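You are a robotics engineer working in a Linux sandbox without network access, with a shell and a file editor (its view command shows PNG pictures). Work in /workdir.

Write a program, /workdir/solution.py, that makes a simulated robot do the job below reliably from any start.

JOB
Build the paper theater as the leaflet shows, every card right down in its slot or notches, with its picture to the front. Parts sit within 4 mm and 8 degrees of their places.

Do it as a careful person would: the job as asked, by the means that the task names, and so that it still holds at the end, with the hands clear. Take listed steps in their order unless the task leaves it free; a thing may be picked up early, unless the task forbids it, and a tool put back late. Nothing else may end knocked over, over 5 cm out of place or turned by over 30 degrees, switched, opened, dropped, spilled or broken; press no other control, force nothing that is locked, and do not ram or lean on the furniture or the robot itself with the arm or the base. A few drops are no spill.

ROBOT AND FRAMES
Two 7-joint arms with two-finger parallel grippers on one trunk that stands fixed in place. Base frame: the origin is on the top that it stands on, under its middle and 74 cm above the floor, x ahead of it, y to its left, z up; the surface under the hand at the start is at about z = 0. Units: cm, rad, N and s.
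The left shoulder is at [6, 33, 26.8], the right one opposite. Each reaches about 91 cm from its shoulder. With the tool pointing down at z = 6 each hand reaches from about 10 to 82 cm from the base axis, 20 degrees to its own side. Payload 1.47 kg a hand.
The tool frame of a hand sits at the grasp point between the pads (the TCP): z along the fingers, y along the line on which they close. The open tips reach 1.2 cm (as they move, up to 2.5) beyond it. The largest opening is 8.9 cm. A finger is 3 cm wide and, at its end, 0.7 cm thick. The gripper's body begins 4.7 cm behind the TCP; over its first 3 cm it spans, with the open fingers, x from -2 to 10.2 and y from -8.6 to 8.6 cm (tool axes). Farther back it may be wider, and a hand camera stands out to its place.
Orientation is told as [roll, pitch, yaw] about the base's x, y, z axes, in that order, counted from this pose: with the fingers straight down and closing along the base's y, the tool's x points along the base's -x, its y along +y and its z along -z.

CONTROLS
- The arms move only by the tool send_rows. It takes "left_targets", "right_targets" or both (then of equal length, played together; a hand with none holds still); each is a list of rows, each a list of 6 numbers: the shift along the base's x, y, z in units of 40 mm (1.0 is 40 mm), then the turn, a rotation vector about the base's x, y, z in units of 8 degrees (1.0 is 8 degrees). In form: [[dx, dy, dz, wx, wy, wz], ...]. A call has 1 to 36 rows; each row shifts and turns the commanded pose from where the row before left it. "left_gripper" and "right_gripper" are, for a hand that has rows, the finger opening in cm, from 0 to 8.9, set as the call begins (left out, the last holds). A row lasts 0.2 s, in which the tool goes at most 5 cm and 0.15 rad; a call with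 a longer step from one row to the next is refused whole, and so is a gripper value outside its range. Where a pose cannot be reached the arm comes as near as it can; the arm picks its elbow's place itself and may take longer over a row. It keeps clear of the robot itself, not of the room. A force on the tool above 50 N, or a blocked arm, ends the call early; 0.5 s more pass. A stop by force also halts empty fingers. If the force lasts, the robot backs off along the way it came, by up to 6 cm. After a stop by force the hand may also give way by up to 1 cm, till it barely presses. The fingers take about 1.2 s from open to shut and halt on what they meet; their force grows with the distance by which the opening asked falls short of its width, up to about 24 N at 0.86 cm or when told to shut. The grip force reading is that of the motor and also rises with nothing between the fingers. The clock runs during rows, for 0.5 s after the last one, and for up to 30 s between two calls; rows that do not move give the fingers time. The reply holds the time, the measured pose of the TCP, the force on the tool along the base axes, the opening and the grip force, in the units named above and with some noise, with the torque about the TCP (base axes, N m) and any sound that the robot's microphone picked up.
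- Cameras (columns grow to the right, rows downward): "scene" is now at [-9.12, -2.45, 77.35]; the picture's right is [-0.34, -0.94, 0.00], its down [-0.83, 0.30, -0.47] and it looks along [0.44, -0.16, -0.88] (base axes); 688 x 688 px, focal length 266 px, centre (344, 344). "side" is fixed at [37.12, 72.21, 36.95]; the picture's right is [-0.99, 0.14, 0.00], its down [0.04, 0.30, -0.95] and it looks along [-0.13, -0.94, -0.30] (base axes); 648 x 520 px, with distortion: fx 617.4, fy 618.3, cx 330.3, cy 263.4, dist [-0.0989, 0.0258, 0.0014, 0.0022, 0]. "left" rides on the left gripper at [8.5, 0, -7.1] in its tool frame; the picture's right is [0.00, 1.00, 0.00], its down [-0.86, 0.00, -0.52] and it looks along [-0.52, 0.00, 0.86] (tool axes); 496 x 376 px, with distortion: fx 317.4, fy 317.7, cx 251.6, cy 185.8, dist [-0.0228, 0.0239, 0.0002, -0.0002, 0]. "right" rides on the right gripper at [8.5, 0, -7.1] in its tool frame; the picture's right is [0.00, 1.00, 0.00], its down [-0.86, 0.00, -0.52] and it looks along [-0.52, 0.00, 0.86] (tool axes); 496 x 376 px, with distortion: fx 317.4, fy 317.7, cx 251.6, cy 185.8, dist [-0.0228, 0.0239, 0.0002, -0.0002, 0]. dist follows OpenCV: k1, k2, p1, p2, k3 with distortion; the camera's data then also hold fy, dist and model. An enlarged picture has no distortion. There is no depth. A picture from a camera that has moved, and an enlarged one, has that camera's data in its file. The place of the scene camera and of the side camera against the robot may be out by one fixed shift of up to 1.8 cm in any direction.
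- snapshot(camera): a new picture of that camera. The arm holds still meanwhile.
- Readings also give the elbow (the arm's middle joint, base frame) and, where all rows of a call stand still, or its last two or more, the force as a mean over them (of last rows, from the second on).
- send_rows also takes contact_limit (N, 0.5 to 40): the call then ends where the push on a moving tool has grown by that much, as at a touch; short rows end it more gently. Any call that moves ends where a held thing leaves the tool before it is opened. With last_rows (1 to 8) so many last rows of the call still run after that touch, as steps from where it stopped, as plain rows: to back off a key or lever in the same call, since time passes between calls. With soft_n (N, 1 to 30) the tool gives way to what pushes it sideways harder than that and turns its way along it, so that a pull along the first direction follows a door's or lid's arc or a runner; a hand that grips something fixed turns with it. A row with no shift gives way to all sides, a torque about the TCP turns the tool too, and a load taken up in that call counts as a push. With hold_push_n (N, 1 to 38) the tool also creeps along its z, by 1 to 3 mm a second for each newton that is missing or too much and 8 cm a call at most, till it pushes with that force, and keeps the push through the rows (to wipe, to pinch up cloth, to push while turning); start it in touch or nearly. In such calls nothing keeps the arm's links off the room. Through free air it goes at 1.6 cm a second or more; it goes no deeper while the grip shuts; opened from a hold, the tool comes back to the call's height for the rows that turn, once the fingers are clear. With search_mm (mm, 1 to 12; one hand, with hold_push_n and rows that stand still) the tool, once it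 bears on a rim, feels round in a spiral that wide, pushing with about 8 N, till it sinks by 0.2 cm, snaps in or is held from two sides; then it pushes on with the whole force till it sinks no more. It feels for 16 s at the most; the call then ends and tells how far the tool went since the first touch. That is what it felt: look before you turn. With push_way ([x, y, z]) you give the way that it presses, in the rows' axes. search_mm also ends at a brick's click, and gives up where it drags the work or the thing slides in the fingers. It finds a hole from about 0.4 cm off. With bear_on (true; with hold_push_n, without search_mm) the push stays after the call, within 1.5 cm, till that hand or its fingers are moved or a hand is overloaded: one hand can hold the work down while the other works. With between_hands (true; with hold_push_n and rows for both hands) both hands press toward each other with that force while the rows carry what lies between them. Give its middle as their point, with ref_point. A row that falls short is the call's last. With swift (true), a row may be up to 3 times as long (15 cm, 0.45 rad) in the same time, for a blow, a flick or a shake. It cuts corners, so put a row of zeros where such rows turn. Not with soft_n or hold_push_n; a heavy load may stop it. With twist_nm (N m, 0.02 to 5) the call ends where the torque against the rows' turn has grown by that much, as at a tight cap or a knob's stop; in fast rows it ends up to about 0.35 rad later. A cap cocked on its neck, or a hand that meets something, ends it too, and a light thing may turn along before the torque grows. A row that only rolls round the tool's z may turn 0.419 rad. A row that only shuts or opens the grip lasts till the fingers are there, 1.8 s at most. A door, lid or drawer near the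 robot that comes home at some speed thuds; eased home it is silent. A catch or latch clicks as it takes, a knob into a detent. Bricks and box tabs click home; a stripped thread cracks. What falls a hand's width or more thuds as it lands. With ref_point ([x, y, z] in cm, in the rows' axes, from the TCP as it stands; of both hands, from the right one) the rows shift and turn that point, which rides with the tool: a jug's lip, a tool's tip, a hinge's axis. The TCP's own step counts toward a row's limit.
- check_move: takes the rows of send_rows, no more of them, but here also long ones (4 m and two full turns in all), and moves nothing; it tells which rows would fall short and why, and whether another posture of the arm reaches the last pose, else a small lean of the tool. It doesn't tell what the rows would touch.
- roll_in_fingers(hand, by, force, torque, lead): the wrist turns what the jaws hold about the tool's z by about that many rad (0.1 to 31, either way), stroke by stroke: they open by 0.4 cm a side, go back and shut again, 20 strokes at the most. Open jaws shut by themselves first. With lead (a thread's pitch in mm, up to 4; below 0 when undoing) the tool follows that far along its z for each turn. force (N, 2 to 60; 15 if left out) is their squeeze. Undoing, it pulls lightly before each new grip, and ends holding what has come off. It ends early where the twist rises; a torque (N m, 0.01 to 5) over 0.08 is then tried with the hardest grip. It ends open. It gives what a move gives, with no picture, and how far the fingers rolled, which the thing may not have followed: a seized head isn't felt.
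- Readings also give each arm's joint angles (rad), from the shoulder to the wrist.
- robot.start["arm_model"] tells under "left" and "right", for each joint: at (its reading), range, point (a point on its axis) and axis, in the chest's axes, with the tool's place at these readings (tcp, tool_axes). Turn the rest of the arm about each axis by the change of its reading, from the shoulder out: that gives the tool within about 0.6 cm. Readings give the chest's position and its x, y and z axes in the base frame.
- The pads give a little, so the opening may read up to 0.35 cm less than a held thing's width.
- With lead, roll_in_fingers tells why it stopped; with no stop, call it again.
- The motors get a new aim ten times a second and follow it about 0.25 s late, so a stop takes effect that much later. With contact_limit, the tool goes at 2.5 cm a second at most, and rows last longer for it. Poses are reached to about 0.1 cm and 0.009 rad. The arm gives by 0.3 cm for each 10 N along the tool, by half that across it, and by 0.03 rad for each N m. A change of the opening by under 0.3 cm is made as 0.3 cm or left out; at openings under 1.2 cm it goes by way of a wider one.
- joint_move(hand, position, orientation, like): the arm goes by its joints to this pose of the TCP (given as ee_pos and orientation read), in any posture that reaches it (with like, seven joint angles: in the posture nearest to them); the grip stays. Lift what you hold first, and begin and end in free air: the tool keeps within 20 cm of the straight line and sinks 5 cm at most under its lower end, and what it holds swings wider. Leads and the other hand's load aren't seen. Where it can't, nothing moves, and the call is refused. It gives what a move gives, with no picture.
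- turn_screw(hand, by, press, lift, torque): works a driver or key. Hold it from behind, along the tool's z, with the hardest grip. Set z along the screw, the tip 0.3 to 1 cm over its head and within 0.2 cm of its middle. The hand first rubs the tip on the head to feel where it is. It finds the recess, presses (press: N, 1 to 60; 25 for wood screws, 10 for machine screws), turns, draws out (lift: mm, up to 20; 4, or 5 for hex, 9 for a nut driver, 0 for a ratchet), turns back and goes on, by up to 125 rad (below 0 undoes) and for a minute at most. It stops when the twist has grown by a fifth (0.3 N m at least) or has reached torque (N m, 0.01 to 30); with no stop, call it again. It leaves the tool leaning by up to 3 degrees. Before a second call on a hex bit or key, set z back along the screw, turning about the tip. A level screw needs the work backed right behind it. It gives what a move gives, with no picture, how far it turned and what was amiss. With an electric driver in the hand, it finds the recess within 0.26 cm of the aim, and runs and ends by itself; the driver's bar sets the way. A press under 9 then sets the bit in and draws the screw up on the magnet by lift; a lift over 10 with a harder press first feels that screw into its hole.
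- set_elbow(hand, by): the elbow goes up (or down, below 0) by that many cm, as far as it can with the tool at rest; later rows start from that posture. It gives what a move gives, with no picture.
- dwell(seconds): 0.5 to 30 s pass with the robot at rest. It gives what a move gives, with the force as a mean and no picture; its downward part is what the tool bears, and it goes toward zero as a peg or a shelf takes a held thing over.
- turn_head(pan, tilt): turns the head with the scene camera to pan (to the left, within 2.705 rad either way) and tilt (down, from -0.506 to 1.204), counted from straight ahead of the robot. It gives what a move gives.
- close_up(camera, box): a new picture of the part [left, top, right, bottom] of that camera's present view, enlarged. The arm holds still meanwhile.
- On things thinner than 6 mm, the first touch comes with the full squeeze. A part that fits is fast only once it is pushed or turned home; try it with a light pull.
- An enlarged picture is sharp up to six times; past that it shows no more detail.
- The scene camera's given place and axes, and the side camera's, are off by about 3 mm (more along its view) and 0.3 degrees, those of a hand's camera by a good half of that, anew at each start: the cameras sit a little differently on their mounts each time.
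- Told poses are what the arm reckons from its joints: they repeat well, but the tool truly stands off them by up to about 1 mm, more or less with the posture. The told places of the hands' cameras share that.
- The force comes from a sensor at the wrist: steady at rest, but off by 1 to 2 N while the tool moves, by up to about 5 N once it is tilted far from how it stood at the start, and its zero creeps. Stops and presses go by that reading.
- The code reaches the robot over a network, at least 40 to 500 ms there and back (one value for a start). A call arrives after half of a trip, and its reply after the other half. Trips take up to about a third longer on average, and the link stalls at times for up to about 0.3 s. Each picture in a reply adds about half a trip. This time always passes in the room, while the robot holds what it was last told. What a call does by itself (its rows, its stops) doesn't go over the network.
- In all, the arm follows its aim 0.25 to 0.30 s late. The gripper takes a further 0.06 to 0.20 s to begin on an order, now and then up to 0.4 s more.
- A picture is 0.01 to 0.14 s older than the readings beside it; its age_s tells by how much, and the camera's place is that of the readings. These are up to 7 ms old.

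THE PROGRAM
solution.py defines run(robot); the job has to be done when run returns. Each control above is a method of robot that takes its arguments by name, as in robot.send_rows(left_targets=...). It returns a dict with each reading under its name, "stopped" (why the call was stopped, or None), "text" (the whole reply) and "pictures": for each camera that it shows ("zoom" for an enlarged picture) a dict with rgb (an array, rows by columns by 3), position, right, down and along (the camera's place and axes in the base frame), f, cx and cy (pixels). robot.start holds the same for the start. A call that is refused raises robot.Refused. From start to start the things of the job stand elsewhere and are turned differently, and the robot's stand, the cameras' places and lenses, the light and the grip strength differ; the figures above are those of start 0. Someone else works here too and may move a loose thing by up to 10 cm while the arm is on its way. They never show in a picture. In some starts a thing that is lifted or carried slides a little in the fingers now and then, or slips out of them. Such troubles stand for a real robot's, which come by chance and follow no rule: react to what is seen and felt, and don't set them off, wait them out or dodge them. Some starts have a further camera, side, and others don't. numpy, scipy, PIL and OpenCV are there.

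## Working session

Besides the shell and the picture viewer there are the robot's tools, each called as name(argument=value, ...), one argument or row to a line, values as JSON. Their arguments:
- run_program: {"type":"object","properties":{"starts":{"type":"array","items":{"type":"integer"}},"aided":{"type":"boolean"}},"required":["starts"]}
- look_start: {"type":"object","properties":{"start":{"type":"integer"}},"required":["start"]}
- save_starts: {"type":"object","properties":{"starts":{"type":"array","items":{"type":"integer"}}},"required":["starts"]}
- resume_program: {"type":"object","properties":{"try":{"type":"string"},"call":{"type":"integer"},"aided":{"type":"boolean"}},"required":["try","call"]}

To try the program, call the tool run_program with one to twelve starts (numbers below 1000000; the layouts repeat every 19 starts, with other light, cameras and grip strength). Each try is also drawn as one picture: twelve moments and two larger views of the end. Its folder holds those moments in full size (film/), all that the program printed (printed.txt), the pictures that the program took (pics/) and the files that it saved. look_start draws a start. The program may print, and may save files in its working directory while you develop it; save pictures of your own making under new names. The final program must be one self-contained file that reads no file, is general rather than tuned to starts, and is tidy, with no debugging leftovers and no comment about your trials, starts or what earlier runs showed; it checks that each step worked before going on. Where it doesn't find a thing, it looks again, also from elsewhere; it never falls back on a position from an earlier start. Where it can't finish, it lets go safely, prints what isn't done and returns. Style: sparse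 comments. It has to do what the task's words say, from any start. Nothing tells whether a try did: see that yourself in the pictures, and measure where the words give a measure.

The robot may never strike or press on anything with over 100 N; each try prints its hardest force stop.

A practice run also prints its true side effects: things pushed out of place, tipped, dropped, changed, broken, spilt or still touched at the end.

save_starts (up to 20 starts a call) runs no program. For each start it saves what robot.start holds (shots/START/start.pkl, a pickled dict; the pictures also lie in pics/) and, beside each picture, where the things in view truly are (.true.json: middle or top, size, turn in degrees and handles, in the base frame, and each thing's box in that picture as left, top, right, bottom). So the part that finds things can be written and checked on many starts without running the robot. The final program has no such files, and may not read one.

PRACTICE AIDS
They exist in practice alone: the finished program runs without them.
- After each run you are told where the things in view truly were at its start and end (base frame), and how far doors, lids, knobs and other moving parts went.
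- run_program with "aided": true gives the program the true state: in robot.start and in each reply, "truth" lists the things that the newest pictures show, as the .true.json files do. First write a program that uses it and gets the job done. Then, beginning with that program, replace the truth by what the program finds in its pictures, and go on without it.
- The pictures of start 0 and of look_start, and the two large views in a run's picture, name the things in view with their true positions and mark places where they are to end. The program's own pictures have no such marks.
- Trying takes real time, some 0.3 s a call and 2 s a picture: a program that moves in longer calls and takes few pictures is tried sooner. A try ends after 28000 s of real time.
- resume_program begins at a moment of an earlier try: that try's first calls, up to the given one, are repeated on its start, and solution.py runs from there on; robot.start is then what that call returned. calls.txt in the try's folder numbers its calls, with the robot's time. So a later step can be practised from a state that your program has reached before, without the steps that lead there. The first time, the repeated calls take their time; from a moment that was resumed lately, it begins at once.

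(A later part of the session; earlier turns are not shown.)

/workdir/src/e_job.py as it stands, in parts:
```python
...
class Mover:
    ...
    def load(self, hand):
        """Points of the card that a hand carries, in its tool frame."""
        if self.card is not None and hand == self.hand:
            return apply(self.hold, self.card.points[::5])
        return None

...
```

View /workdir/runs/044_start73/film.png

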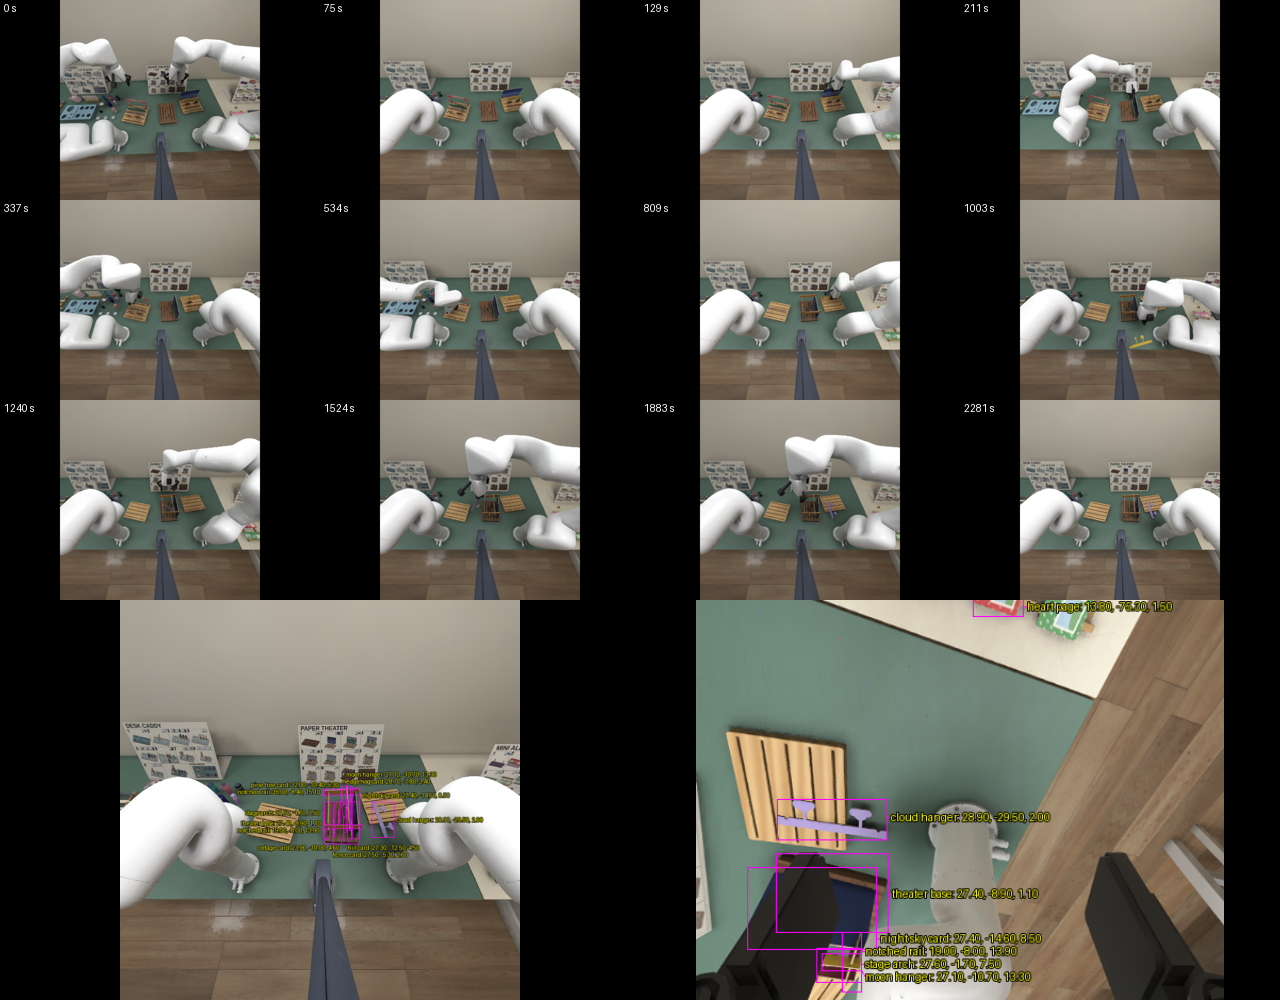

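```bash
cd /workdir && ls runs/044_start73 && grep -n "" runs/044_start73/log.txt | sed -n '/#444/,/#612/p' | cut -c1-230 | head -120; cat dev/track.py
```

```text
calls.txt
film
film.png
log.pkl
log.txt
pics
printed.txt
solution.py
151:>> recover moon hanger #444 t1028
152:  #449 verdict n1 r1.15 l0.36 c(-2.8 -16.4 0.2) n[-0.  0.  1.] up[-0.83 -0.56  0.  ] mid [ -1.6 -15.3   0.2] T[-1.5, -15.3, 0.2] y-56 t90
153:  #454 verdict n2 r1.34 l0.54 c(-2.7 -16.4 0.1) n[0. 0. 1.] up[-0.83 -0.56  0.  ] mid [ -1.6 -15.3   0.1] T[-1.5, -15.3, 0.2] y-56 t90
154:  grasp right c6.1 lean 0 tip(-6.2 4.9) pitch -0 z[ 0.83  0.56 -0.  ] -> theater base
155:  #462 shut True 0.28 [-0.3, -0.3, -0.7]
156:    picture True front toward camera True
157:    picture True front toward camera True
158:    picture True front toward camera True
159:    picture True front toward camera True
160:    picture True front toward camera False
161:    picture True front toward camera False
162:    picture True front toward camera False
163:    picture True front toward camera True
164:    picture True front toward camera True
165:    picture True front toward camera True
166:    picture True front toward camera True
167:    picture True front toward camera False
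168:    picture True front toward camera False
169:    picture True front toward camera False
170:  #469 show q0.79 d [ 0.083 -0.053] -0.02° raw [ 0.01 -0.14]
171:  #472 look (27.57 -6.98 -175.56°) q0.98 n156 reach 0 d(0.05 0.02 0.01°)
172:   ! #474 look: Moved the theater base is not where it was
173:  #478 found theater base (27.64 -7.00 -175.52°)
174:  #482 show q0.78 d [-0.373 -0.44 ] 4.47° raw [-0.41 -0.55]
175:  #485 look (27.57 -7.00 -175.57°) q0.98 n168 reach 0 d(-0.00 0.02 -0.01°)
176:  #487 look (27.54 -7.00 -175.54°) q0.81 n126 reach 0 d(0.04 -0.00 0.03°)
177:    #488 line ok   z9.30 err [-0.01 -0.12  0.3 ] [-4. -2.  0.] F [-2.5, -0.6, 6.4] 0.28 8
178:  fed 0.00
179:  press with right yaw 0 cost 0.0
180:  #494 look (27.56 -6.99 -175.54°) q0.99 n229 reach 0 d(-0.02 -0.01 -0.00°)
181:    #496 line STOP z18.72 err [ 0.02  0.   -0.57] [ 2. -0. -1.] F [-1.3, -0.4, 0.6] 0.0 4
182:  pressed -0.03
183:  #511 inspected night 1.00/221 hill 1.00/144 pine 1.00/36 cottage 1.00/51 hedgehog 1.00/22 toadstool 0.00/0 stage 0.99/223 left 1.00/122 right 1.00/141 moon 0.99/272 
184:== cloud hanger #511 t1172 right cost 0.4 lean 0 u -0.0
185:  #514 look (27.11 22.89 -102.66°) q1.00 n287 reach 0 d(-0.05 0.01 -0.02°)
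186:  #516 look (27.07 22.84 -102.69°) q0.90 n243 reach 0 d(0.06 -0.03 -0.03°)
187:  #523 show q0.77 d [0.027 0.029] -0.30° raw [-0.02 -0.03]
188:  HARNESS drop base 0.68
189:   ! #527 advance: Trouble the card has slipped out of the fingers
190:>> recover cloud hanger #527 t1205
191:  #539 verdict n3 r0.88 l0.42 c(25.9 -6.0 9.1) n[-0.45  0.89  0.11] up[0.62 0.22 0.75] mid [25.4 -6.1  8.5] T[25.4, -6.2, 8.4] y-148 t41
192:  #546 verdict n5 r0.95 l0.40 c(25.9 -6.0 9.1) n[ 0.45 -0.88 -0.11] up[0.62 0.23 0.75] mid [25.4 -6.1  8.5] T[25.4, -6.2, 8.4] y-148 t41
193:  grasp right c7.2 lean 30 tip(2.4 4.5) pitch 20 z[-0.05 -0.3  -0.95] -> theater base
194:  #551 shut True 0.32 [-0.9, -0.4, -0.4]
195:    picture True front toward camera True
196:    picture True front toward camera True
197:    picture True front toward camera True
198:    picture True front toward camera True
199:    picture True front toward camera False
200:    picture True front toward camera False
201:    picture True front toward camera False
202:    picture True front toward camera True
203:    picture True front toward camera True
204:    picture True front toward camera True
205:    picture True front toward camera True
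206:    picture True front toward camera False
207:    picture True front toward camera False
208:    picture True front toward camera False
209:  #556 show q0.81 d [-0.209  0.073] 1.71° raw [-0.29  0.02]
210:   ! #561 look: Moved the theater base is not where it was
211:  #567 found theater base (27.03 -8.39 176.92°)
212:  #570 show q0.79 d [ 0.042 -0.224] -1.97° raw [-0.09 -0.33]
213:   ! #575 look: Moved the theater base is not where it was
214:   ! #587 find: Trouble the theater base was not found
215:   ! #599 find: Trouble the theater base was not found
216:   ! #611 find: Trouble the theater base was not found
217:   ! #623 find: Trouble the theater base was not found
218:   ! #635 find: Trouble the theater base was not found
219:   ! #647 find: Trouble the theater base was not found
220:   ! #659 find: Trouble the theater base was not found
221:   ! #671 find: Trouble the theater base was not found
222:   ! #683 find: Trouble the theater base was not found
223:   ! #695 find: Trouble the theater base was not found
224:   ! #707 find: Trouble the theater base was not found
225:   ! #719 find: Trouble the theater base was not found
226:   ! #731 find: Trouble the theater base was not found
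227:   ! #743 find: Trouble the theater base was not found
228:   ! #755 find: Trouble the theater base was not found
229:   ! #767 find: Trouble the theater base was not found
230:   ! #779 find: Trouble the theater base was not found
231:   ! #791 find: Trouble the theater base was not found
232:   STOP #796 joint_move stopped (right hand): the held thing left the tool; the commanded pose is now the measured one
233:   SOUND #796 heard thud
234:    #796 swing posture off [-0.841 -0.077 -0.005 -0.017 -0.002  0.099  0.346]
235:   ! #796 find: Trouble the card has slipped out of the fingers
236:   ! #808 find: Trouble the theater base was not found
237:   ! #821 find: Trouble the theater base was not found
238:   ! #834 find: Trouble the theater base was not found
239:   ! #847 find: Trouble the theater base was not found
240:   ! #860 find: Trouble the theater base was not found
241:   ! #873 find: Trouble the theater base was not found
242:   ! #886 find: Trouble the theater base was not found
243:   ! #899 find: Trouble the theater base was not found
244:   ! #912 find: Trouble the theater base was not found
245:   ! #925 find: Trouble the theater base was not found
246:   ! #938 find: Trouble the theater base was not found
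247:   ! #951 find: Trouble the theater base was not found
248:   ! #964 find: Trouble the theater base was not found
249:   ! #977 find: Trouble the theater base was not found
250:   ! #990 find: Trouble the theater base was not found
251:   ! #1003 find: Trouble the theater base was not found
252:   ! #1016 find: Trouble the theater base was not found
253:Not finished, because the theater base was not found. Not in place: cloud hanger.
254:TRUTH bad=6: BAD night -0.20 -0.30 0.80 y0 t6 | hill -0.03 0.00 0.05 y0 t0 | pine -0.05 0.14 -0.05 y0 t2 | cottage 0.06 0.02 0.05 y0 t0 | hedgehog -0.06 0.06 0.00 y0 t0 | toadstool 0.04 0.10 -0.04 y0 t2 | fence 0.03 -0.00 0.05
255:END t2281 calls 1019 pics 235 cpu 399
import sys; sys.path.insert(0,'/workdir/dev')
import pickle,numpy as np
# track.py RUN from to name...
d=pickle.load(open('/workdir/runs/%s/log.pkl'%sys.argv[1],'rb')); a,b=map(int,sys.argv[2:4])
for name in sys.argv[4:]:
    last=[]; out=[]
    for n,c,k,r in d['log']:
        if a<=n<=b:
            for t in r.get('truth',[]):
                if t['name'].startswith(name):
                    v=np.r_[t['centre'],t['yaw']/10,t['tilt']/10]
                    if not any(np.abs(v-l).max()<0.25 for l in last[-(2 if name in('card holder','notched') else 1):]): last.append(v); out.append('#%d %s y%d t%d'%(n,t['centre'],t['yaw'],t['tilt']))
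    print(name,' | '.join(out[:25]))
```

```bash
cd /workdir && sed -n 1,330p src/e_job.py
```

```text
# ---------------------------------------------------------------- getting about

class Mover:
    """Moves the arms, one at a time, and keeps track of the card that one of them carries."""

    def __init__(self, robot):
        self.rig = Rig(robot)
        self.base, self.holders, self.cards = make_kit()
        self.boards = [self.base, *self.holders]
        self.planner = Planner(robot.start, self.base, self.cards)
        self.hand, self.card, self.hold = None, None, None
        self.trail = []

    def load(self, hand):
        """Points of the card that a hand carries, in its tool frame."""
        if self.card is not None and hand == self.hand:
            return apply(self.hold, self.card.points[::5])
        return None

    def note_place(self, card, pose):
        self.trail = [apply(pose, card.centre) * (1, 1, 0), *self.trail[:1]]

    def check_grip(self):
        self.note_place(self.card, self.rig.tool(self.hand) @ self.hold)
        if self.rig.opening(self.hand) < 0.12:
            self.card.berth, self.card = None, None
            raise Trouble("the card has slipped out of the fingers")

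    def clear_upward(self, hand):
        """Lifts a hand, and what it holds, above the cards."""
        lowest = self.planner.gaps(hand, self.rig.joints(hand)[None], self.load(hand))[2][0]
        if lowest < CRUISE - 2:
            self.rig.rise(hand, CRUISE - lowest)

    def swing(self, hand, posture, halvings=2):
        """Goes by the joints; a refused move is halved, and in the end gone in a straight line."""
        pose = self.planner.arms[hand].tool_poses(posture[None])[0]
        try:
            return self.rig.swing(hand, pose, posture)
        except Trouble:
            if not halvings:
                return self.rig.line(hand, [pose])
            return all(self.swing(hand, q, halvings - 1) for q in ((self.rig.joints(hand) + posture) / 2, posture))

    def travel(self, hand, posture):
        if np.abs(self.rig.joints(hand) - posture).max() < 0.03:
            return
        self.clear_upward(hand)
        load = self.load(hand)
        for q in self.planner.route(hand, self.rig.joints(hand), posture, knuckles(self.rig.opening(hand)) if load is None else load):
            arrived = self.swing(hand, q)
            if load is not None:
                self.check_grip()
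            if not (arrived or self.rig.felt_a_drop() and self.swing(hand, q)):
                raise OutOfReach(f"the {hand} arm was stopped on its way")

    def park(self, *hands):
        for hand in hands:
            if np.abs(self.rig.joints(hand) - PARKED).max() > 0.3:
                self.travel(hand, PARKED)

    def go(self, hand, station):
        self.park(other_hand(hand))
        self.travel(hand, station.posture)

    def descend(self, hand, pose, plumb=0.4):
        """Goes down to a pose in free air; after a plumb stretch the arm's error is steady and can be allowed for."""
        for _ in range(2):
            if self.rig.line(hand, [shift(z=plumb) @ pose, pose], 0.5, 5, rest=1):
                self.rig.aim[hand] = self.rig.tool(hand)
                return
            self.rig.rise(hand, 0.5)
        raise Trouble("the hand met something on its way down")


# ---------------------------------------------------------------- looking

TABLE = ((30, -5), (24, 58))
BALL = 1.15 * np.vstack([np.eye(3), -np.eye(3), corners((-0.58, 0.58) * 3)])
PALE_FACED = ("fence",)
# Bearings from which to look for a fallen card, and how sure of its pose one must be to stop after them.
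HUNT_ROUNDS = (((90, 270), 1.3), ((0, 180), 1.05), ((45, 135, 270), 0.9), ((90, 225, 315), 0.75))


class Surveyor(Mover):
    """Finds the boards, the cameras' errors and fallen cards."""

    def __init__(self, robot):
        super().__init__(robot)
        self.mount_error = {hand: np.eye(4) for hand in HANDS}
        self.head_error = {hand: np.eye(4) for hand in HANDS}
        self.overview = None

    def standing(self):
        return [card for card in self.cards if card.berth]

    def cards_on(self, board):
        return [(card, card.berth.local) for card in self.standing() if card.berth.board is board]

    def own_view(self, hand):
        """A hand camera's picture, without what the fingers and their card hide."""
        view, tool = self.rig.snapshot(hand), self.rig.tool(hand)
        view.pose = view.pose @ self.mount_error[hand]
        solids = hand_solids(tool, self.rig.opening(hand), 14)
        if self.load(hand) is not None:
            solids += card_solids(self.card, tool @ self.hold, lean=0)
        return view.behind(solids)

    def head_view(self, points, hand):
        """An enlarged picture from the head, placed as a hand's readings have it."""
        view = self.rig.close_up(apply(inverse(self.head_error[hand]), points))
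        view.pose = self.head_error[hand] @ view.pose
        return view

    def table_view(self, points):
        """A picture from the head without what the arms hide."""
        spheres = np.vstack([arm.spheres(self.rig.joints(hand)[None])[0] for hand, arm in self.planner.arms.items()])
        return self.head_view(points, HANDS[0]).behind([centre + radius * BALL for *centre, radius in spheres])

    def search(self, view, board):
        """Looks for a board in a picture: anywhere at first, later round its last place."""
        last, cards = board.pose, self.cards_on(board)
        guesses = list(board_guesses(view, board, *(TABLE if last is None else (last[:2, 3], (13, 13))), 3))
        fits = []
        for guess in guesses + ([] if last is None else [last]):
            for _ in range(3):
                guess = guess @ turn(z=np.pi)
                if last is not None and abs(wrap(yaw_of(guess) - yaw_of(last))) > 1.2:
                    continue
                fit = fit_board(view, board, guess, cards, 2)
                guess = levelled(fit.pose) if fit.quality > 0.65 else guess
                if fit.quality > 0.65 + 8 / (fit.count + 1) and (last is not None or self.is_known_by_its_cards(view, fit, cards)):
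                    fits.append(fit)
        if fits:
            best = max(fits, key=lambda fit: fit.quality + fit.count / 500 - 0.4 * is_a_slot_off(view, board, fit.pose, cards))
            board.pose, board.just_found = levelled(best.pose), True
        return bool(fits)

    @staticmethod
    def is_known_by_its_cards(view, fit, cards):
        if not cards:
            return fit.quality > 0.8 and fit.count > 70
        card, local = max(cards, key=lambda item: item[0].height)
        share, in_sight = max(tint_share(view, card, fit.pose @ local @ turn(x=lean)) for lean in (-0.06, 0, 0.06))
        return share > 0.35 and in_sight > 0.6

    def lookouts(self, near):
        """Pictures of the table, from the head and then from the hands."""
        for x, y in near:
            yield self.table_view(corners((x - 24, x + 24, y - 30, y + 30, 0, 2)))
        for x, y in near:
            for hand in sorted(HANDS, key=lambda hand: -y * self.planner.arms[hand].side):
                poses = [shift(x, y, 36) @ turn(z=yaw) @ shift(-12) @ TOOL_DOWN for yaw in np.radians([0, 60, -60, 180])]
                try:
                    self.go(hand, self.planner.best_station(hand, poses))
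                except OutOfReach:
                    continue
                if self.load(hand) is None:
                    self.rig.fingers(hand, WIDE_OPEN)
                yield self.own_view(hand)

    def find(self, *boards):
        self.park(*HANDS)
        near = [board.pose[:2, 3] for board in boards if board.pose is not None]
        missing = list(boards)
        for view in self.lookouts(near or [(30, -5), (30, 25), (28, -38)]):
            missing = [board for board in missing if not self.search(view, board)]
            if not missing:
                return
        raise Trouble(f"the {missing[0].name} was not found")

    def find_again(self, board):
        """A board that turns out to have stayed put keeps its pose, even if the next looks at it are poor."""
        last = board.pose
        self.find(board)
        if are_close(last, board.pose, 0.4, 0.025):
            board.pose, board.vouched_for = last, True

    def check_boards(self):
        """Looks from the head whether the boards still stand where they did."""
        self.park(*HANDS)
        view = self.table_view(np.vstack([apply(board.pose, corners((-11, 11, -9, 9, 0, 0))) for board in self.boards]))
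        for board in self.boards:
            if fit_board(view, board, board.pose, self.cards_on(board), 0).quality < 0.55:
                with contextlib.suppress(Trouble):
                    self.find_again(board)

    def look(self, hand, board):
        """Takes a board's pose anew from the hand above it."""
        view, last = self.own_view(hand), board.pose
        for reach in (0, 1.5):
            fit = fit_board(view, board, last, self.cards_on(board), reach)
            if fit.quality > (0.7 if board.just_found or not reach else 0.85) and fit.count > 10:
                board.pose, board.just_found = levelled(fit.pose), False
                return
        if not board.vouched_for:
            raise Moved(board)

    def calibrate_mount(self, hand):
        """Turns the hand above the bare base, which shows how its camera truly sits."""
        base = self.base
        x, y = base.pose[:2, 3]
        poses = [shift(max(x, 20), y, 22) @ turn(z=yaw) @ TOOL_DOWN for yaw in np.radians([0, 90, 180, 270])]
        posture = self.planner.best_station(hand, poses).posture
        self.park(other_hand(hand))
        self.rig.fingers(hand, WIDE_OPEN)
        views = []
        for roll in (-2.3, -0.77, 0.77, 2.3):
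            self.travel(hand, np.r_[posture[:6], roll])
            self.rig.pause(hand)
            views.append(self.own_view(hand))
        for view in views[::-1]:
            fits = [fit_board(view, base, base.pose @ turn(z=yaw), [], 3) for yaw in (0, np.pi)]
            error, fit = camera_fix(views, base, levelled(max(fits, key=lambda fit: fit.quality).pose))
            if fit.quality > 0.8:
                self.mount_error[hand], base.pose = self.mount_error[hand] @ error, fit.pose
                return
        raise Moved(base)

    def base_from_head(self):
        """Where the head camera, as it is told to sit, sees the bare base."""
        self.park(*HANDS)
        view = self.rig.close_up(apply(self.base.pose, corners((-14, 14, -11, 11, 0, 2))))
        fit = fit_board(view, self.base, self.base.pose, [], 3)
        for _ in range(3):
            fit = refine(view, fit.pose, board_edges(self.base, view.eye(fit.pose)), WOOD, (1, 1, 1, 1e-3, 1e-3, 0.01))
        if fit.quality < 0.7:
            raise Moved(self.base)
        return fit.pose

    def calibrate(self, hand):
        """Ties a hand's camera and the head camera to that hand's readings."""
        before = self.base_from_head()
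        self.calibrate_mount(hand)
        after = self.base_from_head()
        if norm(after[:2, 3] - before[:2, 3]) > 0.3 or norm(rotvec(inverse(before) @ after)) > 0.02:
            raise Moved(self.base)
        self.head_error[hand] = self.base.pose @ inverse(after)
        return True

    def sighting(self, view, middle, viewer=None):
        spheres = [MAST_SPHERES]
        for hand, arm in self.planner.arms.items():
            spheres.append(arm.spheres(self.rig.joints(hand)[None])[0, (arm.links < 6) | (hand != viewer)])
        return Sighting(view, self.boards, self.standing(), np.vstack(spheres) + (0, 0, 0, 1.2), middle)

    def survey(self):
        """Takes the view of the whole table, by which other things are later told from a fallen card."""
        self.find(*self.holders)
        self.overview = self.sighting(self.head_view(corners((-10, 55, -55, 50, 0, 0)), HANDS[0]), np.array([25, 0, 0]))
        return True

    def nearer_hand(self, place):
        return min(HANDS, key=lambda hand: norm(self.planner.arms[hand].points[0] - place))

    def hand_sightings(self, hand, aim, bearings):
        """Sightings of a place along bearings that count from the slots of the nearest board."""
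        yaw = yaw_of(min(self.boards, key=lambda board: norm(board.pose[:3, 3] - aim)).pose)
        self.rig.fingers(hand, WIDE_OPEN)
        for bearing in bearings:
            station = self.planner.view_station(hand, aim, yaw + deg(bearing))
            if station.posture is not None:
                with contextlib.suppress(OutOfReach):
                    self.go(hand, station)
                    self.rig.pause(hand)
                    yield self.sighting(self.own_view(hand), aim, hand)

    def astray(self):
        """Looks at the theater from the front; gives the cards that no longer show at their seats."""
        self.check_boards()
        middle = apply(self.base.pose, (0, 0, 5))
        marks = {card: [] for card in self.cards if card.home and card.name not in PALE_FACED}
        for sighting in self.hand_sightings(self.nearer_hand(middle), middle, (50, 90, 130)):
            fit = fit_board(sighting.view, self.base, self.base.pose, self.cards_on(self.base), 0)
            if fit.quality > 0.65:
                self.base.pose = levelled(fit.pose)
                for card in marks:
                    marks[card] += rim_marks(sighting.view, card, [other for other in self.standing() if other is not card])
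        return [card for card, shows in marks.items() if len(shows) > 12 and np.mean(shows) < 0.78]

    def hunt(self, card, middle, doubted):
        """Looks round a place from ever more sides; gives how sure it is, the card's pose and the sightings."""
        hunt, aim = Hunt(card, middle, self.boards, self.overview), middle
        hand = self.nearer_hand(middle)
        self.park(*HANDS)
        hunt.add(self.sighting(self.head_view(middle + corners((-22, 22, -22, 22, 0, 0)), hand), middle))
        for bearings, wanted in HUNT_ROUNDS:
            for sighting in self.hand_sightings(hand, aim * (1, 1, 0) + (0, 0, 2), bearings):
                hunt.add(sighting)
            pose, rank, lead = hunt.verdict(self.standing(), doubted)
            sureness, centre = rank + min(lead, 0.4), apply(pose, card.centre)
            if sureness > wanted and norm((centre - aim)[:2]) < 10 and len(hunt.sightings) > 1:
                break
            aim = centre if sureness > 0.7 else middle
        return sureness, pose, hunt.sightings

    def locate(self, card, doubted):
        """Hunts for a card where it was last held, then before that, then all over the table."""
        places = self.trail + [np.array([x, y, 0.0]) for x, y in ((14, 0), (30, 25), (30, -28), (40, 0))]
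        self.check_boards()
        results = []
        for middle, wanted in zip(places, np.linspace(1.1, 0.55, len(places))):
            results.append(self.hunt(card, middle, doubted))
            sureness, pose, sightings = max(results, key=lambda result: result[0])
            if sureness > wanted:
                return pose, sightings
        raise GivenUp(f"the {card.name} has dropped and was not found")


# ---------------------------------------------------------------- the job

SEATED = 0.3
ATTEMPTS = 40
INSPECTED_AFTER = ("fence", "cloud hanger")
SLOT_TRIES = [(0, 0), (0, 0.11), (0, -0.11), (0.22, 0.05), (-0.22, -0.05), (0, 0.22), (0, -0.22),
              (-0.22, 0.1), (0.22, -0.1)]
NOTCH_TRIES = [(0, 0), (0.25, 0), (-0.25, 0), (0, 0.25), (0, -0.25)]


class Record:
    """What has been tried with the card at hand."""

    def __init__(self, card, presses=0):
        self.plans, self.tools, self.poses = [], [], []
        self.misses, self.dead_ends, self.presses = 0, 0, presses
        self.origin = card.rests[0]
```

```bash
cd /workdir && sed -n 330,670p src/e_job.py
```

```text
class Builder(Surveyor):
    """Takes each card to its place."""

    def __init__(self, robot):
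        super().__init__(robot)
        self.plan = self.tried = None

    def shut_on(self, card, hand, hold, opening):
        """Shuts the fingers; tells whether they hold a card, which may still be askew between them."""
        self.rig.fingers(hand, 0)
        if not 0.12 < self.rig.opening(hand) < max(0.7, opening - 0.8):
            self.rig.fingers(hand, opening)
            return False
        self.hand, self.card, self.hold, self.tried.misses = hand, card, hold, 0
        return True

    def lift(self, gently):
        self.rig.rise(self.hand, gently, 0.4)
        self.check_grip()
        self.card.berth = None
        self.clear_upward(self.hand)
        self.check_grip()

    def pick(self, card):
        self.plan = plan = self.planner.plan(card, self.tried.plans)
        hand, berth = plan.hand, card.berth
        self.rig.fingers(hand, pick_opening(card))
        self.go(hand, plan.pick)
        self.look(hand, berth.board)
        self.tried.origin, self.trail = berth, []
        self.note_place(card, berth.pose)
        fingers_in = card.height - apply(inverse(plan.hold), corners(hand_boxes(0)[0]))[:, 2].min()
        try:
            self.descend(hand, berth.pose @ shift(z=fingers_in + 1) @ inverse(plan.hold))
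            self.look(hand, berth.board)
            self.descend(hand, berth.pose @ inverse(plan.hold), fingers_in + 0.6)
            if not self.shut_on(card, hand, plan.hold, pick_opening(card)):
                raise Trouble("the fingers did not close on the card")
        except (Moved, OutOfReach):
            raise
        except Trouble:
            self.tried.plans.append(plan)
            card.berth = None
            raise
        self.lift(berth.depth + 0.7)

    def show(self):
        """Holds the card up to the head camera, if need be both ways round, to see how it sits in the fingers."""
        hand, card = self.hand, self.card
        ends = [self.rig.joints(hand)] + ([self.plan.landing.station.posture] if self.plan.landing.berth else [])
        margin = 7 if self.tried.misses % 2 else 3.5
        around = corners((-card.half_width - margin, card.half_width + margin, 0, 0, -margin, card.height + margin))
        for show in sorted(self.planner.show_stations(hand, self.load(hand)), key=lambda show: norm(show.posture - ends).sum()):
            self.go(hand, show)
            self.rig.pause(hand)
            self.check_grip()
            tool = self.rig.tool(hand)
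            view = self.head_view(apply(tool @ self.hold, around), hand)
            tool = fit_finger(view, tool)
            fit = fit_held(view.behind(hand_solids(tool, 0.3)), card, tool, self.hold)
            if fit.quality > (0.68 if self.tried.misses > 1 else 0.76):
                self.hold = inverse(tool) @ fit.pose
                card.facing_known = True
                return
        raise Trouble("the head camera does not make out the card in the fingers")

    def tool_for(self, pose):
        return pose @ inverse(self.hold)

    def height_above(self, pose):
        """How far the held card is above a pose."""
        return (inverse(pose) @ self.rig.tool(self.hand) @ self.hold)[2, 3]

    def slant(self, berth):
        """How a card leans as it enters: a long foot goes in by one corner, and the slot guides the rest."""
        if not berth.is_slot or self.card.half_foot < 5:
            return np.eye(4)
        corner = math.copysign(self.card.half_foot, apply(inverse(self.hold), (1, 0, 0))[0])
        return shift(corner) @ turn(y=0.4 / corner) @ shift(-corner)

    def push(self, path, limit, goal, enough):
        """Pushes the card along a path, and again after a stop while that gains ground; gives its height above a goal."""
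        above = np.inf
        while True:
            through = self.rig.line(self.hand, [self.tool_for(pose) for pose in path], 0.12, limit)
            self.check_grip()
            before, above, path = above, self.height_above(goal), path[-1:]
            if through or not enough < above < before - 0.05:
                return above

    def feed_in(self, berth, goal, early):
        """Pushes the card to a goal; where it lands on a rim, lifts it and tries a little aside."""
        slant, rim = self.slant(berth), berth.depth - early
        inward, entry = (0.1 if early else 0.35) * np.sign(slant[2, 0]), max(rim - 0.55, 0.1)
        felt_rim = rim
        for aside in SLOT_TRIES if berth.is_slot else NOTCH_TRIES:
            aim = goal @ shift(*aside)
            path = [aim @ shift(inward, 0, rim + 0.6) @ slant, aim @ shift(z=0 if early else -0.3)]
            if any(aside):
                self.descend(self.hand, shift(z=0.2) @ self.tool_for(path[0]), 0.3)
            if inward:
                corner = self.push([path[0], aim @ shift(inward, 0, entry) @ slant], 3.5, goal @ slant, entry + 0.15)
                path[:1] = aim @ shift(z=entry) @ slant, aim @ shift(z=max(rim - 0.9, 0))
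            if not inward or corner < rim - 0.2:
                above = self.push(path, 8, goal, 0.15 if early else 0.25)
                if above < min(0.7, felt_rim - 0.25):
                    return above
                felt_rim = np.clip(above, felt_rim, rim + 0.12)
            above = self.height_above(goal)
            self.rig.rise(self.hand, max(rim + 1.1 + slant[2, 3] - above, 0.5), 0.5)
            if above > rim + slant[2, 3] + 0.45:
                raise Trouble("the card has slid in the fingers")
        raise Trouble("the card does not go in")

    def place(self, landing):
        hand, card, berth, release = self.hand, self.card, landing.berth, landing.release
        self.go(hand, landing.station)
        self.rig.pause(hand)
        self.check_grip()
        self.look(hand, berth.board)
        early = release[2, 3]
        self.descend(hand, self.tool_for(berth.pose @ release @ shift(z=berth.depth - early + 1.2) @ self.slant(berth)))
        self.look(hand, berth.board)
        above = early + self.feed_in(berth, berth.pose @ release, early)
        self.rig.fingers(hand, RELEASE_OPENING)
        pushed_squarely = abs(inverse(self.hold)[0, 3]) < 5
        card.berth, card.home, self.card = berth, berth in card.seats and abs(above) < 0.25 and pushed_squarely, None
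        self.rig.rise(hand, 3, 0.6)
        self.clear_upward(hand)

    def press_home(self, card):
        """Presses on a card's top with shut fingertips, and feels whether it is right down."""
        hand, hold, station = self.planner.press_plan(card, {hand: self.rig.joints(hand) for hand in HANDS})
        self.rig.fingers(hand, 0)
        self.go(hand, station)
        self.look(hand, self.base)
        self.tried.presses += 1
        touching = card.berth.pose @ inverse(hold)
        self.rig.line(hand, [shift(z=card.berth.depth + 0.6) @ touching], 0.5, 5, rest=1)
        for force in (4, 10):
            self.rig.line(hand, [shift(z=-0.6) @ touching], 0.12, force)
            above = self.rig.tool(hand)[2, 3] - touching[2, 3]
            if above < 0.2:
                break
        self.rig.rise(hand, 2, 0.6)
        self.clear_upward(hand)
        if abs(above) > SEATED:
            self.note_place(card, card.berth.pose)
            card.berth = None
            raise Trouble("the card is not right down in its place")
        card.home = True
        return above

    def lay_down(self):
        """Lays the held card flat on the table."""
        hand, terrain = self.hand, Terrain(self.boards, self.standing(), [self.overview])
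        station = laying_station(self.planner, terrain, self.card, hand, self.hold)
        self.go(hand, station)
        self.rig.line(hand, [station.low], 0.5, 4)
        self.check_grip()
        self.rig.fingers(hand, 3)
        self.card = None
        self.rig.line(hand, [self.rig.aim[hand] @ shift(z=-7)], 1)
        self.clear_upward(hand)

    def put_down(self, card):
        """Sets the held card in its seat; if it does not go in as it is held, in a holder, or else on the table."""
        misses = self.tried.misses
        landing = self.planner.landing(card, self.hand, self.hold, card.seats if misses < 2 else [], card.rests if misses < 4 else [])
        if landing.berth is not self.plan.landing.berth:
            self.tried.plans.append(self.plan)
        if landing.berth:
            self.place(landing)
        else:
            self.lay_down()

    def berth_at(self, card, pose):
        """The seat or the holder's slot in which a card stands upright at this pose, if any."""
        for seat in card.seats:
            if card.mismatch(pose, seat.pose) < (1.2 if self.tried.presses < 2 else 0.35) and self.tried.presses < 4:
                return seat
        origin = self.tried.origin
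        for holder in self.holders:
            local = inverse(holder.pose) @ pose
            for _, v, _ in holder.slots:
                places = [shift(local[0, 3], v, 0.5) @ turn(z=yaw) for yaw in (0, np.pi)]
                for place in sorted(places, key=lambda place: place[0, 0] * -origin.local[0, 0]):
                    if card.mismatch(local, place) < 0.4 + 0.04 * card.height:
                        return Berth(holder, place, origin.depth)
        return None

    def seize(self, card, grasp):
        """Moves the open fingers over the edge of a fallen card, and lifts it."""
        self.plan = plan = grasp.plan
        hand = plan.hand
        self.tried.tools.append((hand, grasp.tool))
        self.rig.fingers(hand, grasp.opening)
        self.go(hand, plan.pick)
        self.descend(hand, plan.pick.low)
        if not self.rig.line(hand, [grasp.tool], 0.3, 4):
            self.rig.aim[hand] = self.rig.tool(hand)
            self.rig.line(hand, [self.rig.aim[hand] @ shift(z=-0.12)])
        short = (inverse(self.rig.tool(hand)) @ grasp.tool)[2, 3]
        if not self.shut_on(card, hand, shift(z=short) @ plan.hold, grasp.opening):
            self.rig.line(hand, [plan.pick.low], 0.5)
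            raise Trouble("the fingers did not close on the fallen card")
        self.lift(4)

    def drag(self, slide):
        """Slides a lying card along with the fingertips; gives the motion that they made."""
        hand, first = slide.hand, slide.tools[0]
        self.tried.tools.append((hand, first))
        self.rig.fingers(hand, 0)
        self.go(hand, slide.station)
        self.descend(hand, shift(z=2) @ first)
        if not self.rig.line(hand, [shift(z=-1.5) @ first], 0.2, 6):
            self.rig.wipe(hand, slide.tools, slide.bears_down)
        motion = self.rig.tool(hand) @ inverse(first)
        self.rig.rise(hand, 2, 0.5)
        self.clear_upward(hand)
        return motion

    def recover(self, card):
        """Finds a lost card, and takes it up or gets it to where it can be taken."""
        pose, sightings = self.locate(card, self.tried.poses)
        self.tried.poses.append(pose)
        self.trail = []
        self.note_place(card, pose)
        card.berth = self.berth_at(card, pose)
        if card.berth:
            card.facing_known &= card.berth in card.seats or are_close(card.berth.pose, self.tried.origin.pose, 3, 0.1)
            return
        card.facing_known = False
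        terrain = Terrain(self.boards, self.standing(), [self.overview, *sightings], apply(pose, card.fine))
        salvage = Salvage(self.planner, card, pose, terrain, self.tried.tools)
        grasp = salvage.grasp()
        is_easy = grasp.plan and grasp.plan.landing.berth and grasp.cost - grasp.plan.landing.cost < 11
        slide = None if is_easy else salvage.slide()
        if slide:
            self.note_place(card, self.drag(slide) @ pose)
        elif grasp.plan:
            self.seize(card, grasp)
        else:
            self.tried.dead_ends += 1
            raise (Trouble if self.tried.dead_ends < 6 else GivenUp)(f"no hand gets at the fallen {card.name}")

    def advance(self, card):
        """Takes a card a stage nearer home from wherever it has got to; tells whether it is there."""
        if self.card is None and card.berth is None:
            self.recover(card)
        elif self.card is None and card.berth in card.seats:
            self.press_home(card)
        else:
            try:
                if self.card is None:
                    self.pick(card)
                if self.tried.misses < 5:
                    self.show()
                self.put_down(card)
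            except Moved:
                raise
            except Trouble as trouble:
                self.tried.misses += 1
                if isinstance(trouble, OutOfReach):
                    self.tried.plans.append(self.plan)
                raise
        return card.home

    def persist(self, step, *arguments):
        """Repeats a step until it tells that it is through."""
        last, moved = "it took too many attempts", None
        for _ in range(ATTEMPTS):
            try:
                for board in self.boards:
                    board.vouched_for = False
                if moved:
                    self.find_again(moved)
                    moved = None
                if step(*arguments):
                    return
            except Moved as trouble:
                moved = trouble.board
            except Trouble as trouble:
                last = str(trouble)
        raise GivenUp(last)

    def prepare(self):
        self.park(*HANDS)
        self.rig.face_the_table()
        self.find(*self.boards)
        for hand in HANDS:
            self.persist(self.calibrate, hand)
        self.persist(self.survey)

    def put_right(self):
        """Presses home what has been jolted out of its seat; if that does not help, it counts as fallen."""
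        for presses in (0, 2):
            astray = self.astray()
            if not astray:
                return
            for card in astray:
                self.tried, self.trail = Record(card, presses), []
                self.note_place(card, card.berth.pose)
                card.home, card.berth = False, None if presses else card.berth
                try:
                    self.persist(self.advance, card)
                except GivenUp:
                    if self.card is not None:
                        raise

    def build(self):
        self.prepare()
        for card in self.cards:
            self.tried = Record(card)
            self.persist(self.advance, card)
            if self.tried.poses or card.name in INSPECTED_AFTER:
                with contextlib.suppress(Trouble):
                    self.put_right()
        if not all(card.home for card in self.cards):
            raise GivenUp("a card has left its place and could not be put back")

    def withdraw(self):
        """Lays down any card that is still held, and takes the hands away."""
        if self.card is not None:
            with contextlib.suppress(Trouble):
                self.lay_down()
        for hand in HANDS:
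            with contextlib.suppress(Trouble):
                self.park(hand)


def run(robot):
    builder = Builder(robot)
    try:
        builder.build()
    except (Trouble, GivenUp) as trouble:
        missing = ", ".join(card.name for card in builder.cards if not card.home)
        print(f"Not finished, because {trouble}. Not in place: {missing}.")
    builder.withdraw()
```

```bash
cd /workdir && python3 dev/track.py 044_start73 520 590 "theater base" "night" "stage" "cloud" "moon" notched; python3 - <<'E'
import pickle,numpy as np
d=pickle.load(open('/workdir/runs/044_start73/log.pkl','rb'))
for n,c,k,r in d['log']:
    if 546<=n<=578: print(n,c,{a:(len(b) if a.endswith('targets') else b) for a,b in k.items() if a not in('like',)},r.get('right_ee_pos'),r.get('right_ft_force'),r.get('right_opening'),r.get('stopped'))
E
ls runs/044_start73/pics | sed -n 1,400p | tr '\n' ' ' | cut -c1-100; ls runs/044_start73/pics | wc -l
```

```text
theater base #520 [27.6, -7.0, 1.1] y-176 t0 | #551 [27.4, -8.9, 1.1] y178 t0
night #520 [28.1, -13.0, 7.7] y-176 t0 | #551 [27.1, -14.9, 7.7] y178 t0 | #553 [27.4, -14.6, 8.5] y178 t6
stage #520 [27.2, -1.0, 7.7] y-176 t0 | #551 [27.5, -2.9, 7.7] y178 t0 | #553 [27.6, -1.7, 7.5] y178 t7
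cloud #520 [27.1, 22.9, 22.4] y-103 t0 | #521 [14.2, -8.8, 27.6] y-110 t30 | #524 [23.6, -6.5, 23.6] y-156 t9 | #525 [25.4, -6.2, 8.4] y-148 t41 | #551 [26.0, -7.0, 8.6] y-160 t41 | #552 [26.1, -7.0, 12.6] y-160 t41 | #553 [26.1, -7.0, 25.4] y-160 t41 | #554 [13.1, -6.8, 24.6] y-95 t40 | #557 [23.6, -1.9, 23.6] y-131 t23 | #558 [26.2, -2.0, 23.1] y-155 t14 | #559 [27.5, -4.7, 22.2] y-175 t4 | #562 [39.6, -38.9, 29.9] y141 t20 | #563 [15.5, -61.9, 38.1] y108 t32 | #565 [41.8, -33.9, 34.8] y-156 t32 | #566 [21.0, 4.5, 30.8] y-60 t32 | #568 [13.0, -6.9, 24.5] y-93 t43 | #571 [21.5, -9.1, 25.1] y-132 t34 | #572 [25.8, -5.1, 27.4] y-167 t17 | #573 [27.2, -6.0, 22.4] y177 t0 | #576 [38.7, -39.3, 29.9] y135 t21 | #577 [15.6, -61.9, 38.1] y109 t32 | #579 [40.9, -34.0, 34.5] y-156 t35 | #580 [20.4, 2.9, 30.5] y-60 t35 | #582 [40.9, -33.9, 34.4] y-156 t35 | #583 [15.5, -61.8, 37.8] y108 t35
moon #520 [27.8, -9.4, 12.8] y-175 t0 | #551 [27.2, -11.3, 12.8] y178 t0 | #553 [27.1, -10.7, 13.3] y179 t6
notched #520 [35.6, -6.4, 14.2] y-86 t0 | #520 [19.7, -7.6, 14.2] y-86 t0 | #525 [19.6, -7.7, 14.2] y-86 t3 | #526 [35.6, -6.4, 14.2] y-86 t0 | #551 [35.3, -9.2, 14.2] y-92 t0 | #551 [19.3, -8.7, 14.2] y-92 t2 | #553 [35.0, -8.4, 15.1] y-92 t6 | #553 [19.0, -8.0, 13.9] y-92 t4
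546 snapshot {'camera': 'right'} None None None None
547 send_rows {'right_gripper': 1.9, 'right_targets': 3} [15.74, -6.77, 22.52] [-1.1, -0.4, -0.4] 1.92 None
548 joint_move {'hand': 'right', 'position': [25.226720492143283, -5.165835903987663, 24.49999999350075], 'orientation': [0.24134859858687174, -0.18744205169544093, -2.647711196087921]} [25.21, -5.19, 24.51] [-1.0, -0.6, -0.4] 1.92 None
549 send_rows {'contact_limit': 5, 'right_targets': 17} [25.22, -5.18, 16.92] [-1.0, -0.2, -0.3] 1.88 None
550 send_rows {'contact_limit': 4, 'right_targets': 12} [25.1, -6.2, 13.63] [-1.0, -0.6, -0.6] 1.88 None
551 send_rows {'right_gripper': 0, 'right_targets': 3} [25.02, -6.2, 13.6] [-0.9, -0.4, -0.4] 0.32 None
552 send_rows {'right_targets': 11} [25.06, -6.21, 17.61] [-0.6, -0.5, -0.7] 0.32 None
553 send_rows {'right_targets': 6} [25.06, -6.23, 30.42] [-0.9, -0.8, -0.9] 0.28 None
554 joint_move {'hand': 'right', 'position': [15.000000000000004, -8.999999999999982, 29.0], 'orientation': [-0.5235987755982989, 0.0, -1.919862177193763]} [14.95, -9.05, 28.99] [-0.8, -0.4, -0.3] 0.28 None
555 send_rows {'right_targets': 1} [14.97, -9.04, 28.99] [-0.8, -0.6, -0.2] 0.28 None
556 close_up {'camera': 'scene', 'box': [315, 315, 466, 466]} None None None None
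557 joint_move {'hand': 'right', 'position': [22.720026342614823, -4.081356813366156, 28.500977371340696], 'orientation': [-0.19438397113229366, 0.1885320288725607, -2.3976896416976343]} [22.68, -4.1, 28.47] [-1.4, -0.8, -0.5] 0.28 None
558 joint_move {'hand': 'right', 'position': [23.797724693234752, -3.4245209417875397, 27.69782566973346], 'orientation': [-0.06341680912252001, 0.3201597947291286, -2.7365261347357173]} [23.75, -3.45, 27.64] [-1.2, -1.1, -0.7] 0.28 None
559 joint_move {'hand': 'right', 'position': [23.874403748035903, -4.899621883897314, 26.213024802655866], 'orientation': [1.3379896091070265e-06, 0.4937698213324695, -3.062586610429551]} [23.88, -4.95, 26.22] [-0.8, -0.6, -0.4] 0.28 None
560 send_rows {'right_targets': 1} [23.88, -4.94, 26.24] [-0.8, -0.5, -0.4] 0.28 None
561 snapshot {'camera': 'right'} None None None None
562 joint_move {'hand': 'right', 'position': [38.13750705133313, -36.98602765762272, 34.798277999018296], 'orientation': [0.12754769143320743, 0.22564882869065195, 2.526372391726602]} [38.12, -36.94, 34.75] [-1.0, -0.3, -0.5] 0.28 None
563 joint_move {'hand': 'right', 'position': [15.214930269311438, -60.74810425664483, 43.32860790788247], 'orientation': [6.693355633902165e-05, 0.0015024821803020227, 1.8915861977655546]} [15.15, -60.71, 43.36] [-0.8, -0.3, -0.1] 0.28 None
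564 close_up {'camera': 'scene', 'box': [250, 264, 505, 519]} None None None None
565 joint_move {'hand': 'right', 'position': [40.621599333229554, -34.38828456786278, 40.05741390958079], 'orientation': [0.003601802932510445, 0.00021790127253273894, -2.7190931325168806]} [40.68, -34.41, 40.11] [-0.6, -0.8, -0.5] 0.28 None
566 joint_move {'hand': 'right', 'position': [21.677091231140643, 3.386225161571957, 35.999999999999986], 'orientation': [0.0, 0.0, -1.0471975511965974]} [21.63, 3.4, 36.01] [-0.9, -0.4, -0.3] 0.28 None
567 snapshot {'camera': 'right'} None None None None
568 joint_move {'hand': 'right', 'position': [15.000000000000004, -8.999999999999982, 29.0], 'orientation': [-0.5235987755982989, 0.0, -1.919862177193763]} [15.09, -8.97, 29.07] [-0.8, -0.5, -0.4] 0.28 None
569 send_rows {'right_targets': 1} [15.08, -8.98, 29.05] [-0.7, -0.4, -0.6] 0.28 None
570 close_up {'camera': 'scene', 'box': [314, 315, 464, 465]} None None None None
571 joint_move {'hand': 'right', 'position': [20.84056139246128, -9.949819492779067, 30.40029766790832], 'orientation': [-0.024940718168390053, -0.03651898169296319, -2.3140933024977643]} [20.89, -9.98, 30.44] [-0.7, -0.3, -0.3] 0.28 None
572 joint_move {'hand': 'right', 'position': [23.15763659247907, -5.487171586949568, 32.11123819075634], 'orientation': [0.058038940496769165, 0.272737514983606, -2.8781671789076877]} [23.19, -5.45, 32.1] [-0.9, -1.0, -0.7] 0.28 None
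573 joint_move {'hand': 'right', 'position': [23.360001028842802, -5.78993031432794, 26.27213856655827], 'orientation': [1.723748735527053e-06, 0.5579246814040393, 3.0877816931442084]} [23.39, -5.79, 26.23] [-1.0, -0.6, -0.5] 0.28 None
574 send_rows {'right_targets': 1} [23.4, -5.79, 26.25] [-1.0, -0.4, -0.8] 0.28 None
575 snapshot {'camera': 'right'} None None None None
576 joint_move {'hand': 'right', 'position': [37.43331300668592, -37.095770613684934, 34.673073711648684], 'orientation': [0.17259530326406392, 0.23774973821151146, 2.4514314870613156]} [37.43, -37.11, 34.67] [-0.6, -0.3, -0.4] 0.28 None
577 joint_move {'hand': 'right', 'position': [15.214930269311438, -60.74810425664483, 43.32860790788247], 'orientation': [6.693355633902165e-05, 0.0015024821803020227, 1.8915861977655546]} [15.17, -60.75, 43.37] [-1.2, -0.3, -0.6] 0.28 None
578 close_up {'camera': 'scene', 'box': [256, 266, 512, 522]} None None None None
000_left.json 000_left.png 000_right.json 000_right.png 000_scene.json 000_scene.png 000_side.json 0
478
```

```bash
cd /workdir && cat src/d_rig.py
```

```text
# ---------------------------------------------------------------- the robot's controls

ROW_UNIT = np.repeat([4, deg(8)], 3)
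ROW_GRAIN = np.repeat([0.01, 0.002], 3)


class Rig:
    """The robot's controls and readings in terms of poses."""

    def __init__(self, robot):
        self.robot = robot
        self.state = dict(robot.start)
        self.aim = {hand: self.tool(hand) for hand in HANDS}
        self.head = None

    def call(self, control, **arguments):
        try:
            reply = getattr(self.robot, control)(**arguments)
        except self.robot.Refused as refusal:
            raise Trouble(f"{control} was refused: {refusal}") from refusal
        self.state.update(reply)
        return reply

    def tool(self, hand):
        pose = shift(*self.state[f"{hand}_ee_pos"])
        pose[:3, :3] = Rotation.from_euler("xyz", self.state[f"{hand}_orientation"]).as_matrix()
        return pose @ TOOL_DOWN

    def joints(self, hand):
        return np.array(self.state[f"{hand}_joint angles"])

    def opening(self, hand):
        return self.state[f"{hand}_opening"]

    def rows(self, hand, rows, **options):
        """Sends rows; tells whether all of them were played."""
        options = {name: value for name, value in options.items() if value is not None}
        for first in range(0, len(rows), 36):
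            options[f"{hand}_targets"] = np.asarray(rows[first:first + 36], float).tolist()
            if self.call("send_rows", **options)["stopped"]:
                return False
        return True

    def steps(self, hand, poses, pace):
        """Rows that go straight from pose to pose, so many cm each, and the poses that they pass."""
        rows, passed = [], [self.aim[hand]]
        for end in poses:
            start = passed[-1]
            way, twist = end[:3, 3] - start[:3, 3], rotvec(end @ inverse(start))
            count = max(1, math.ceil(norm(way) / pace), math.ceil(norm(twist) / min(0.12, 0.06 * pace)))
            path = np.round(np.linspace(0, np.r_[way, twist], count + 1) / ROW_GRAIN) * ROW_GRAIN
            rows.extend(np.diff(path, axis=0) / ROW_UNIT)
            passed += [shift(*start[:3, 3]) @ nudge(move) @ shift(*-start[:3, 3]) @ start for move in path[1:]]
        return rows, passed

    def settle(self, hand, aim):
        """Notes where the arm now aims, which its readings show only roughly; tells whether it is there."""
        there = are_close(aim, self.tool(hand), 0.6, 0.025)
        self.aim[hand] = aim if there else self.tool(hand)
        return there

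    def line(self, hand, poses, pace=2.5, limit=None, rest=0):
        """Goes through poses; tells whether it got through without a touch."""
        rows, passed = self.steps(hand, poses, pace)
        if not self.rows(hand, rows + [np.zeros(6)] * rest, contact_limit=limit):
            tool = self.tool(hand)
            nearest = min(passed, key=lambda pose: norm((pose - tool)[:3, 3]) + 20 * norm(rotvec(inverse(pose) @ tool)))
            self.settle(hand, shift(z=tool[2, 3] - nearest[2, 3]) @ nearest)
            return False
        if not self.settle(hand, passed[-1]):
            raise OutOfReach(f"the {hand} arm fell short")
        return True

    def wipe(self, hand, poses, bear_down):
        """From a touch, goes level through poses, bearing down by the arm's own give or else just clear."""
        up, limit = (-0.4, 24) if bear_down else (0.07, 4)
        self.rows(hand, [np.r_[0, 0, up / 2, 0, 0, 0] / ROW_UNIT] * 2)
        for _ in range(5):
            self.aim[hand] = start = self.tool(hand)
            ahead = shift(z=start[2, 3] - poses[0, 2, 3]) @ poses[norm((poses[:-1] - start)[:, :2, 3]).argmin() + 1:]
            if self.rows(hand, self.steps(hand, ahead, 0.5)[0], contact_limit=limit) or are_close(start, self.tool(hand), 0.3, 1):
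                break
        self.aim[hand] = self.tool(hand)

    def rise(self, hand, by, pace=2.5):
        """Lifts the tool as far as it will go."""
        with contextlib.suppress(OutOfReach):
            self.line(hand, [shift(z=by) @ self.aim[hand]], pace)

    def fingers(self, hand, opening):
        self.rows(hand, [np.zeros(6)] * 3, **{f"{hand}_gripper": opening})

    def pause(self, hand):
        self.rows(hand, [np.zeros(6)])

    def swing(self, hand, pose, posture):
        """Goes by the joints; tells whether it got there unhindered."""
        angles = Rotation.from_matrix((pose @ TOOL_DOWN)[:3, :3]).as_euler("xyz")
        reply = self.call("joint_move", hand=hand, position=pose[:3, 3].tolist(), orientation=angles.tolist(),
                          like=posture.tolist())
        return self.settle(hand, pose) and not reply["stopped"]

    def felt_a_drop(self):
        return "left the tool" in (self.state.get("stopped") or "")

    def snapshot(self, camera):
        return View(self.call("snapshot", camera=camera)["pictures"][camera])

    def face_the_table(self):
        self.call("turn_head", pan=0.0, tilt=1.0)
        self.head = self.snapshot("scene")

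    def close_up(self, points):
        """An enlarged scene picture that takes in some points."""
        pixels = self.head.project(points)
        size = np.array(self.head.rgb.shape[1::-1])
        half = np.clip(np.ptp(pixels, axis=0).max() / 2, size.min() / 12, size.min() / 2)
        middle = np.clip((pixels.min(0) + pixels.max(0)) / 2, half, size - half)
        box = np.round(np.r_[middle - half, middle + half]).astype(int).tolist()
        return View(self.call("close_up", camera="scene", box=box)["pictures"]["zoom"])
```

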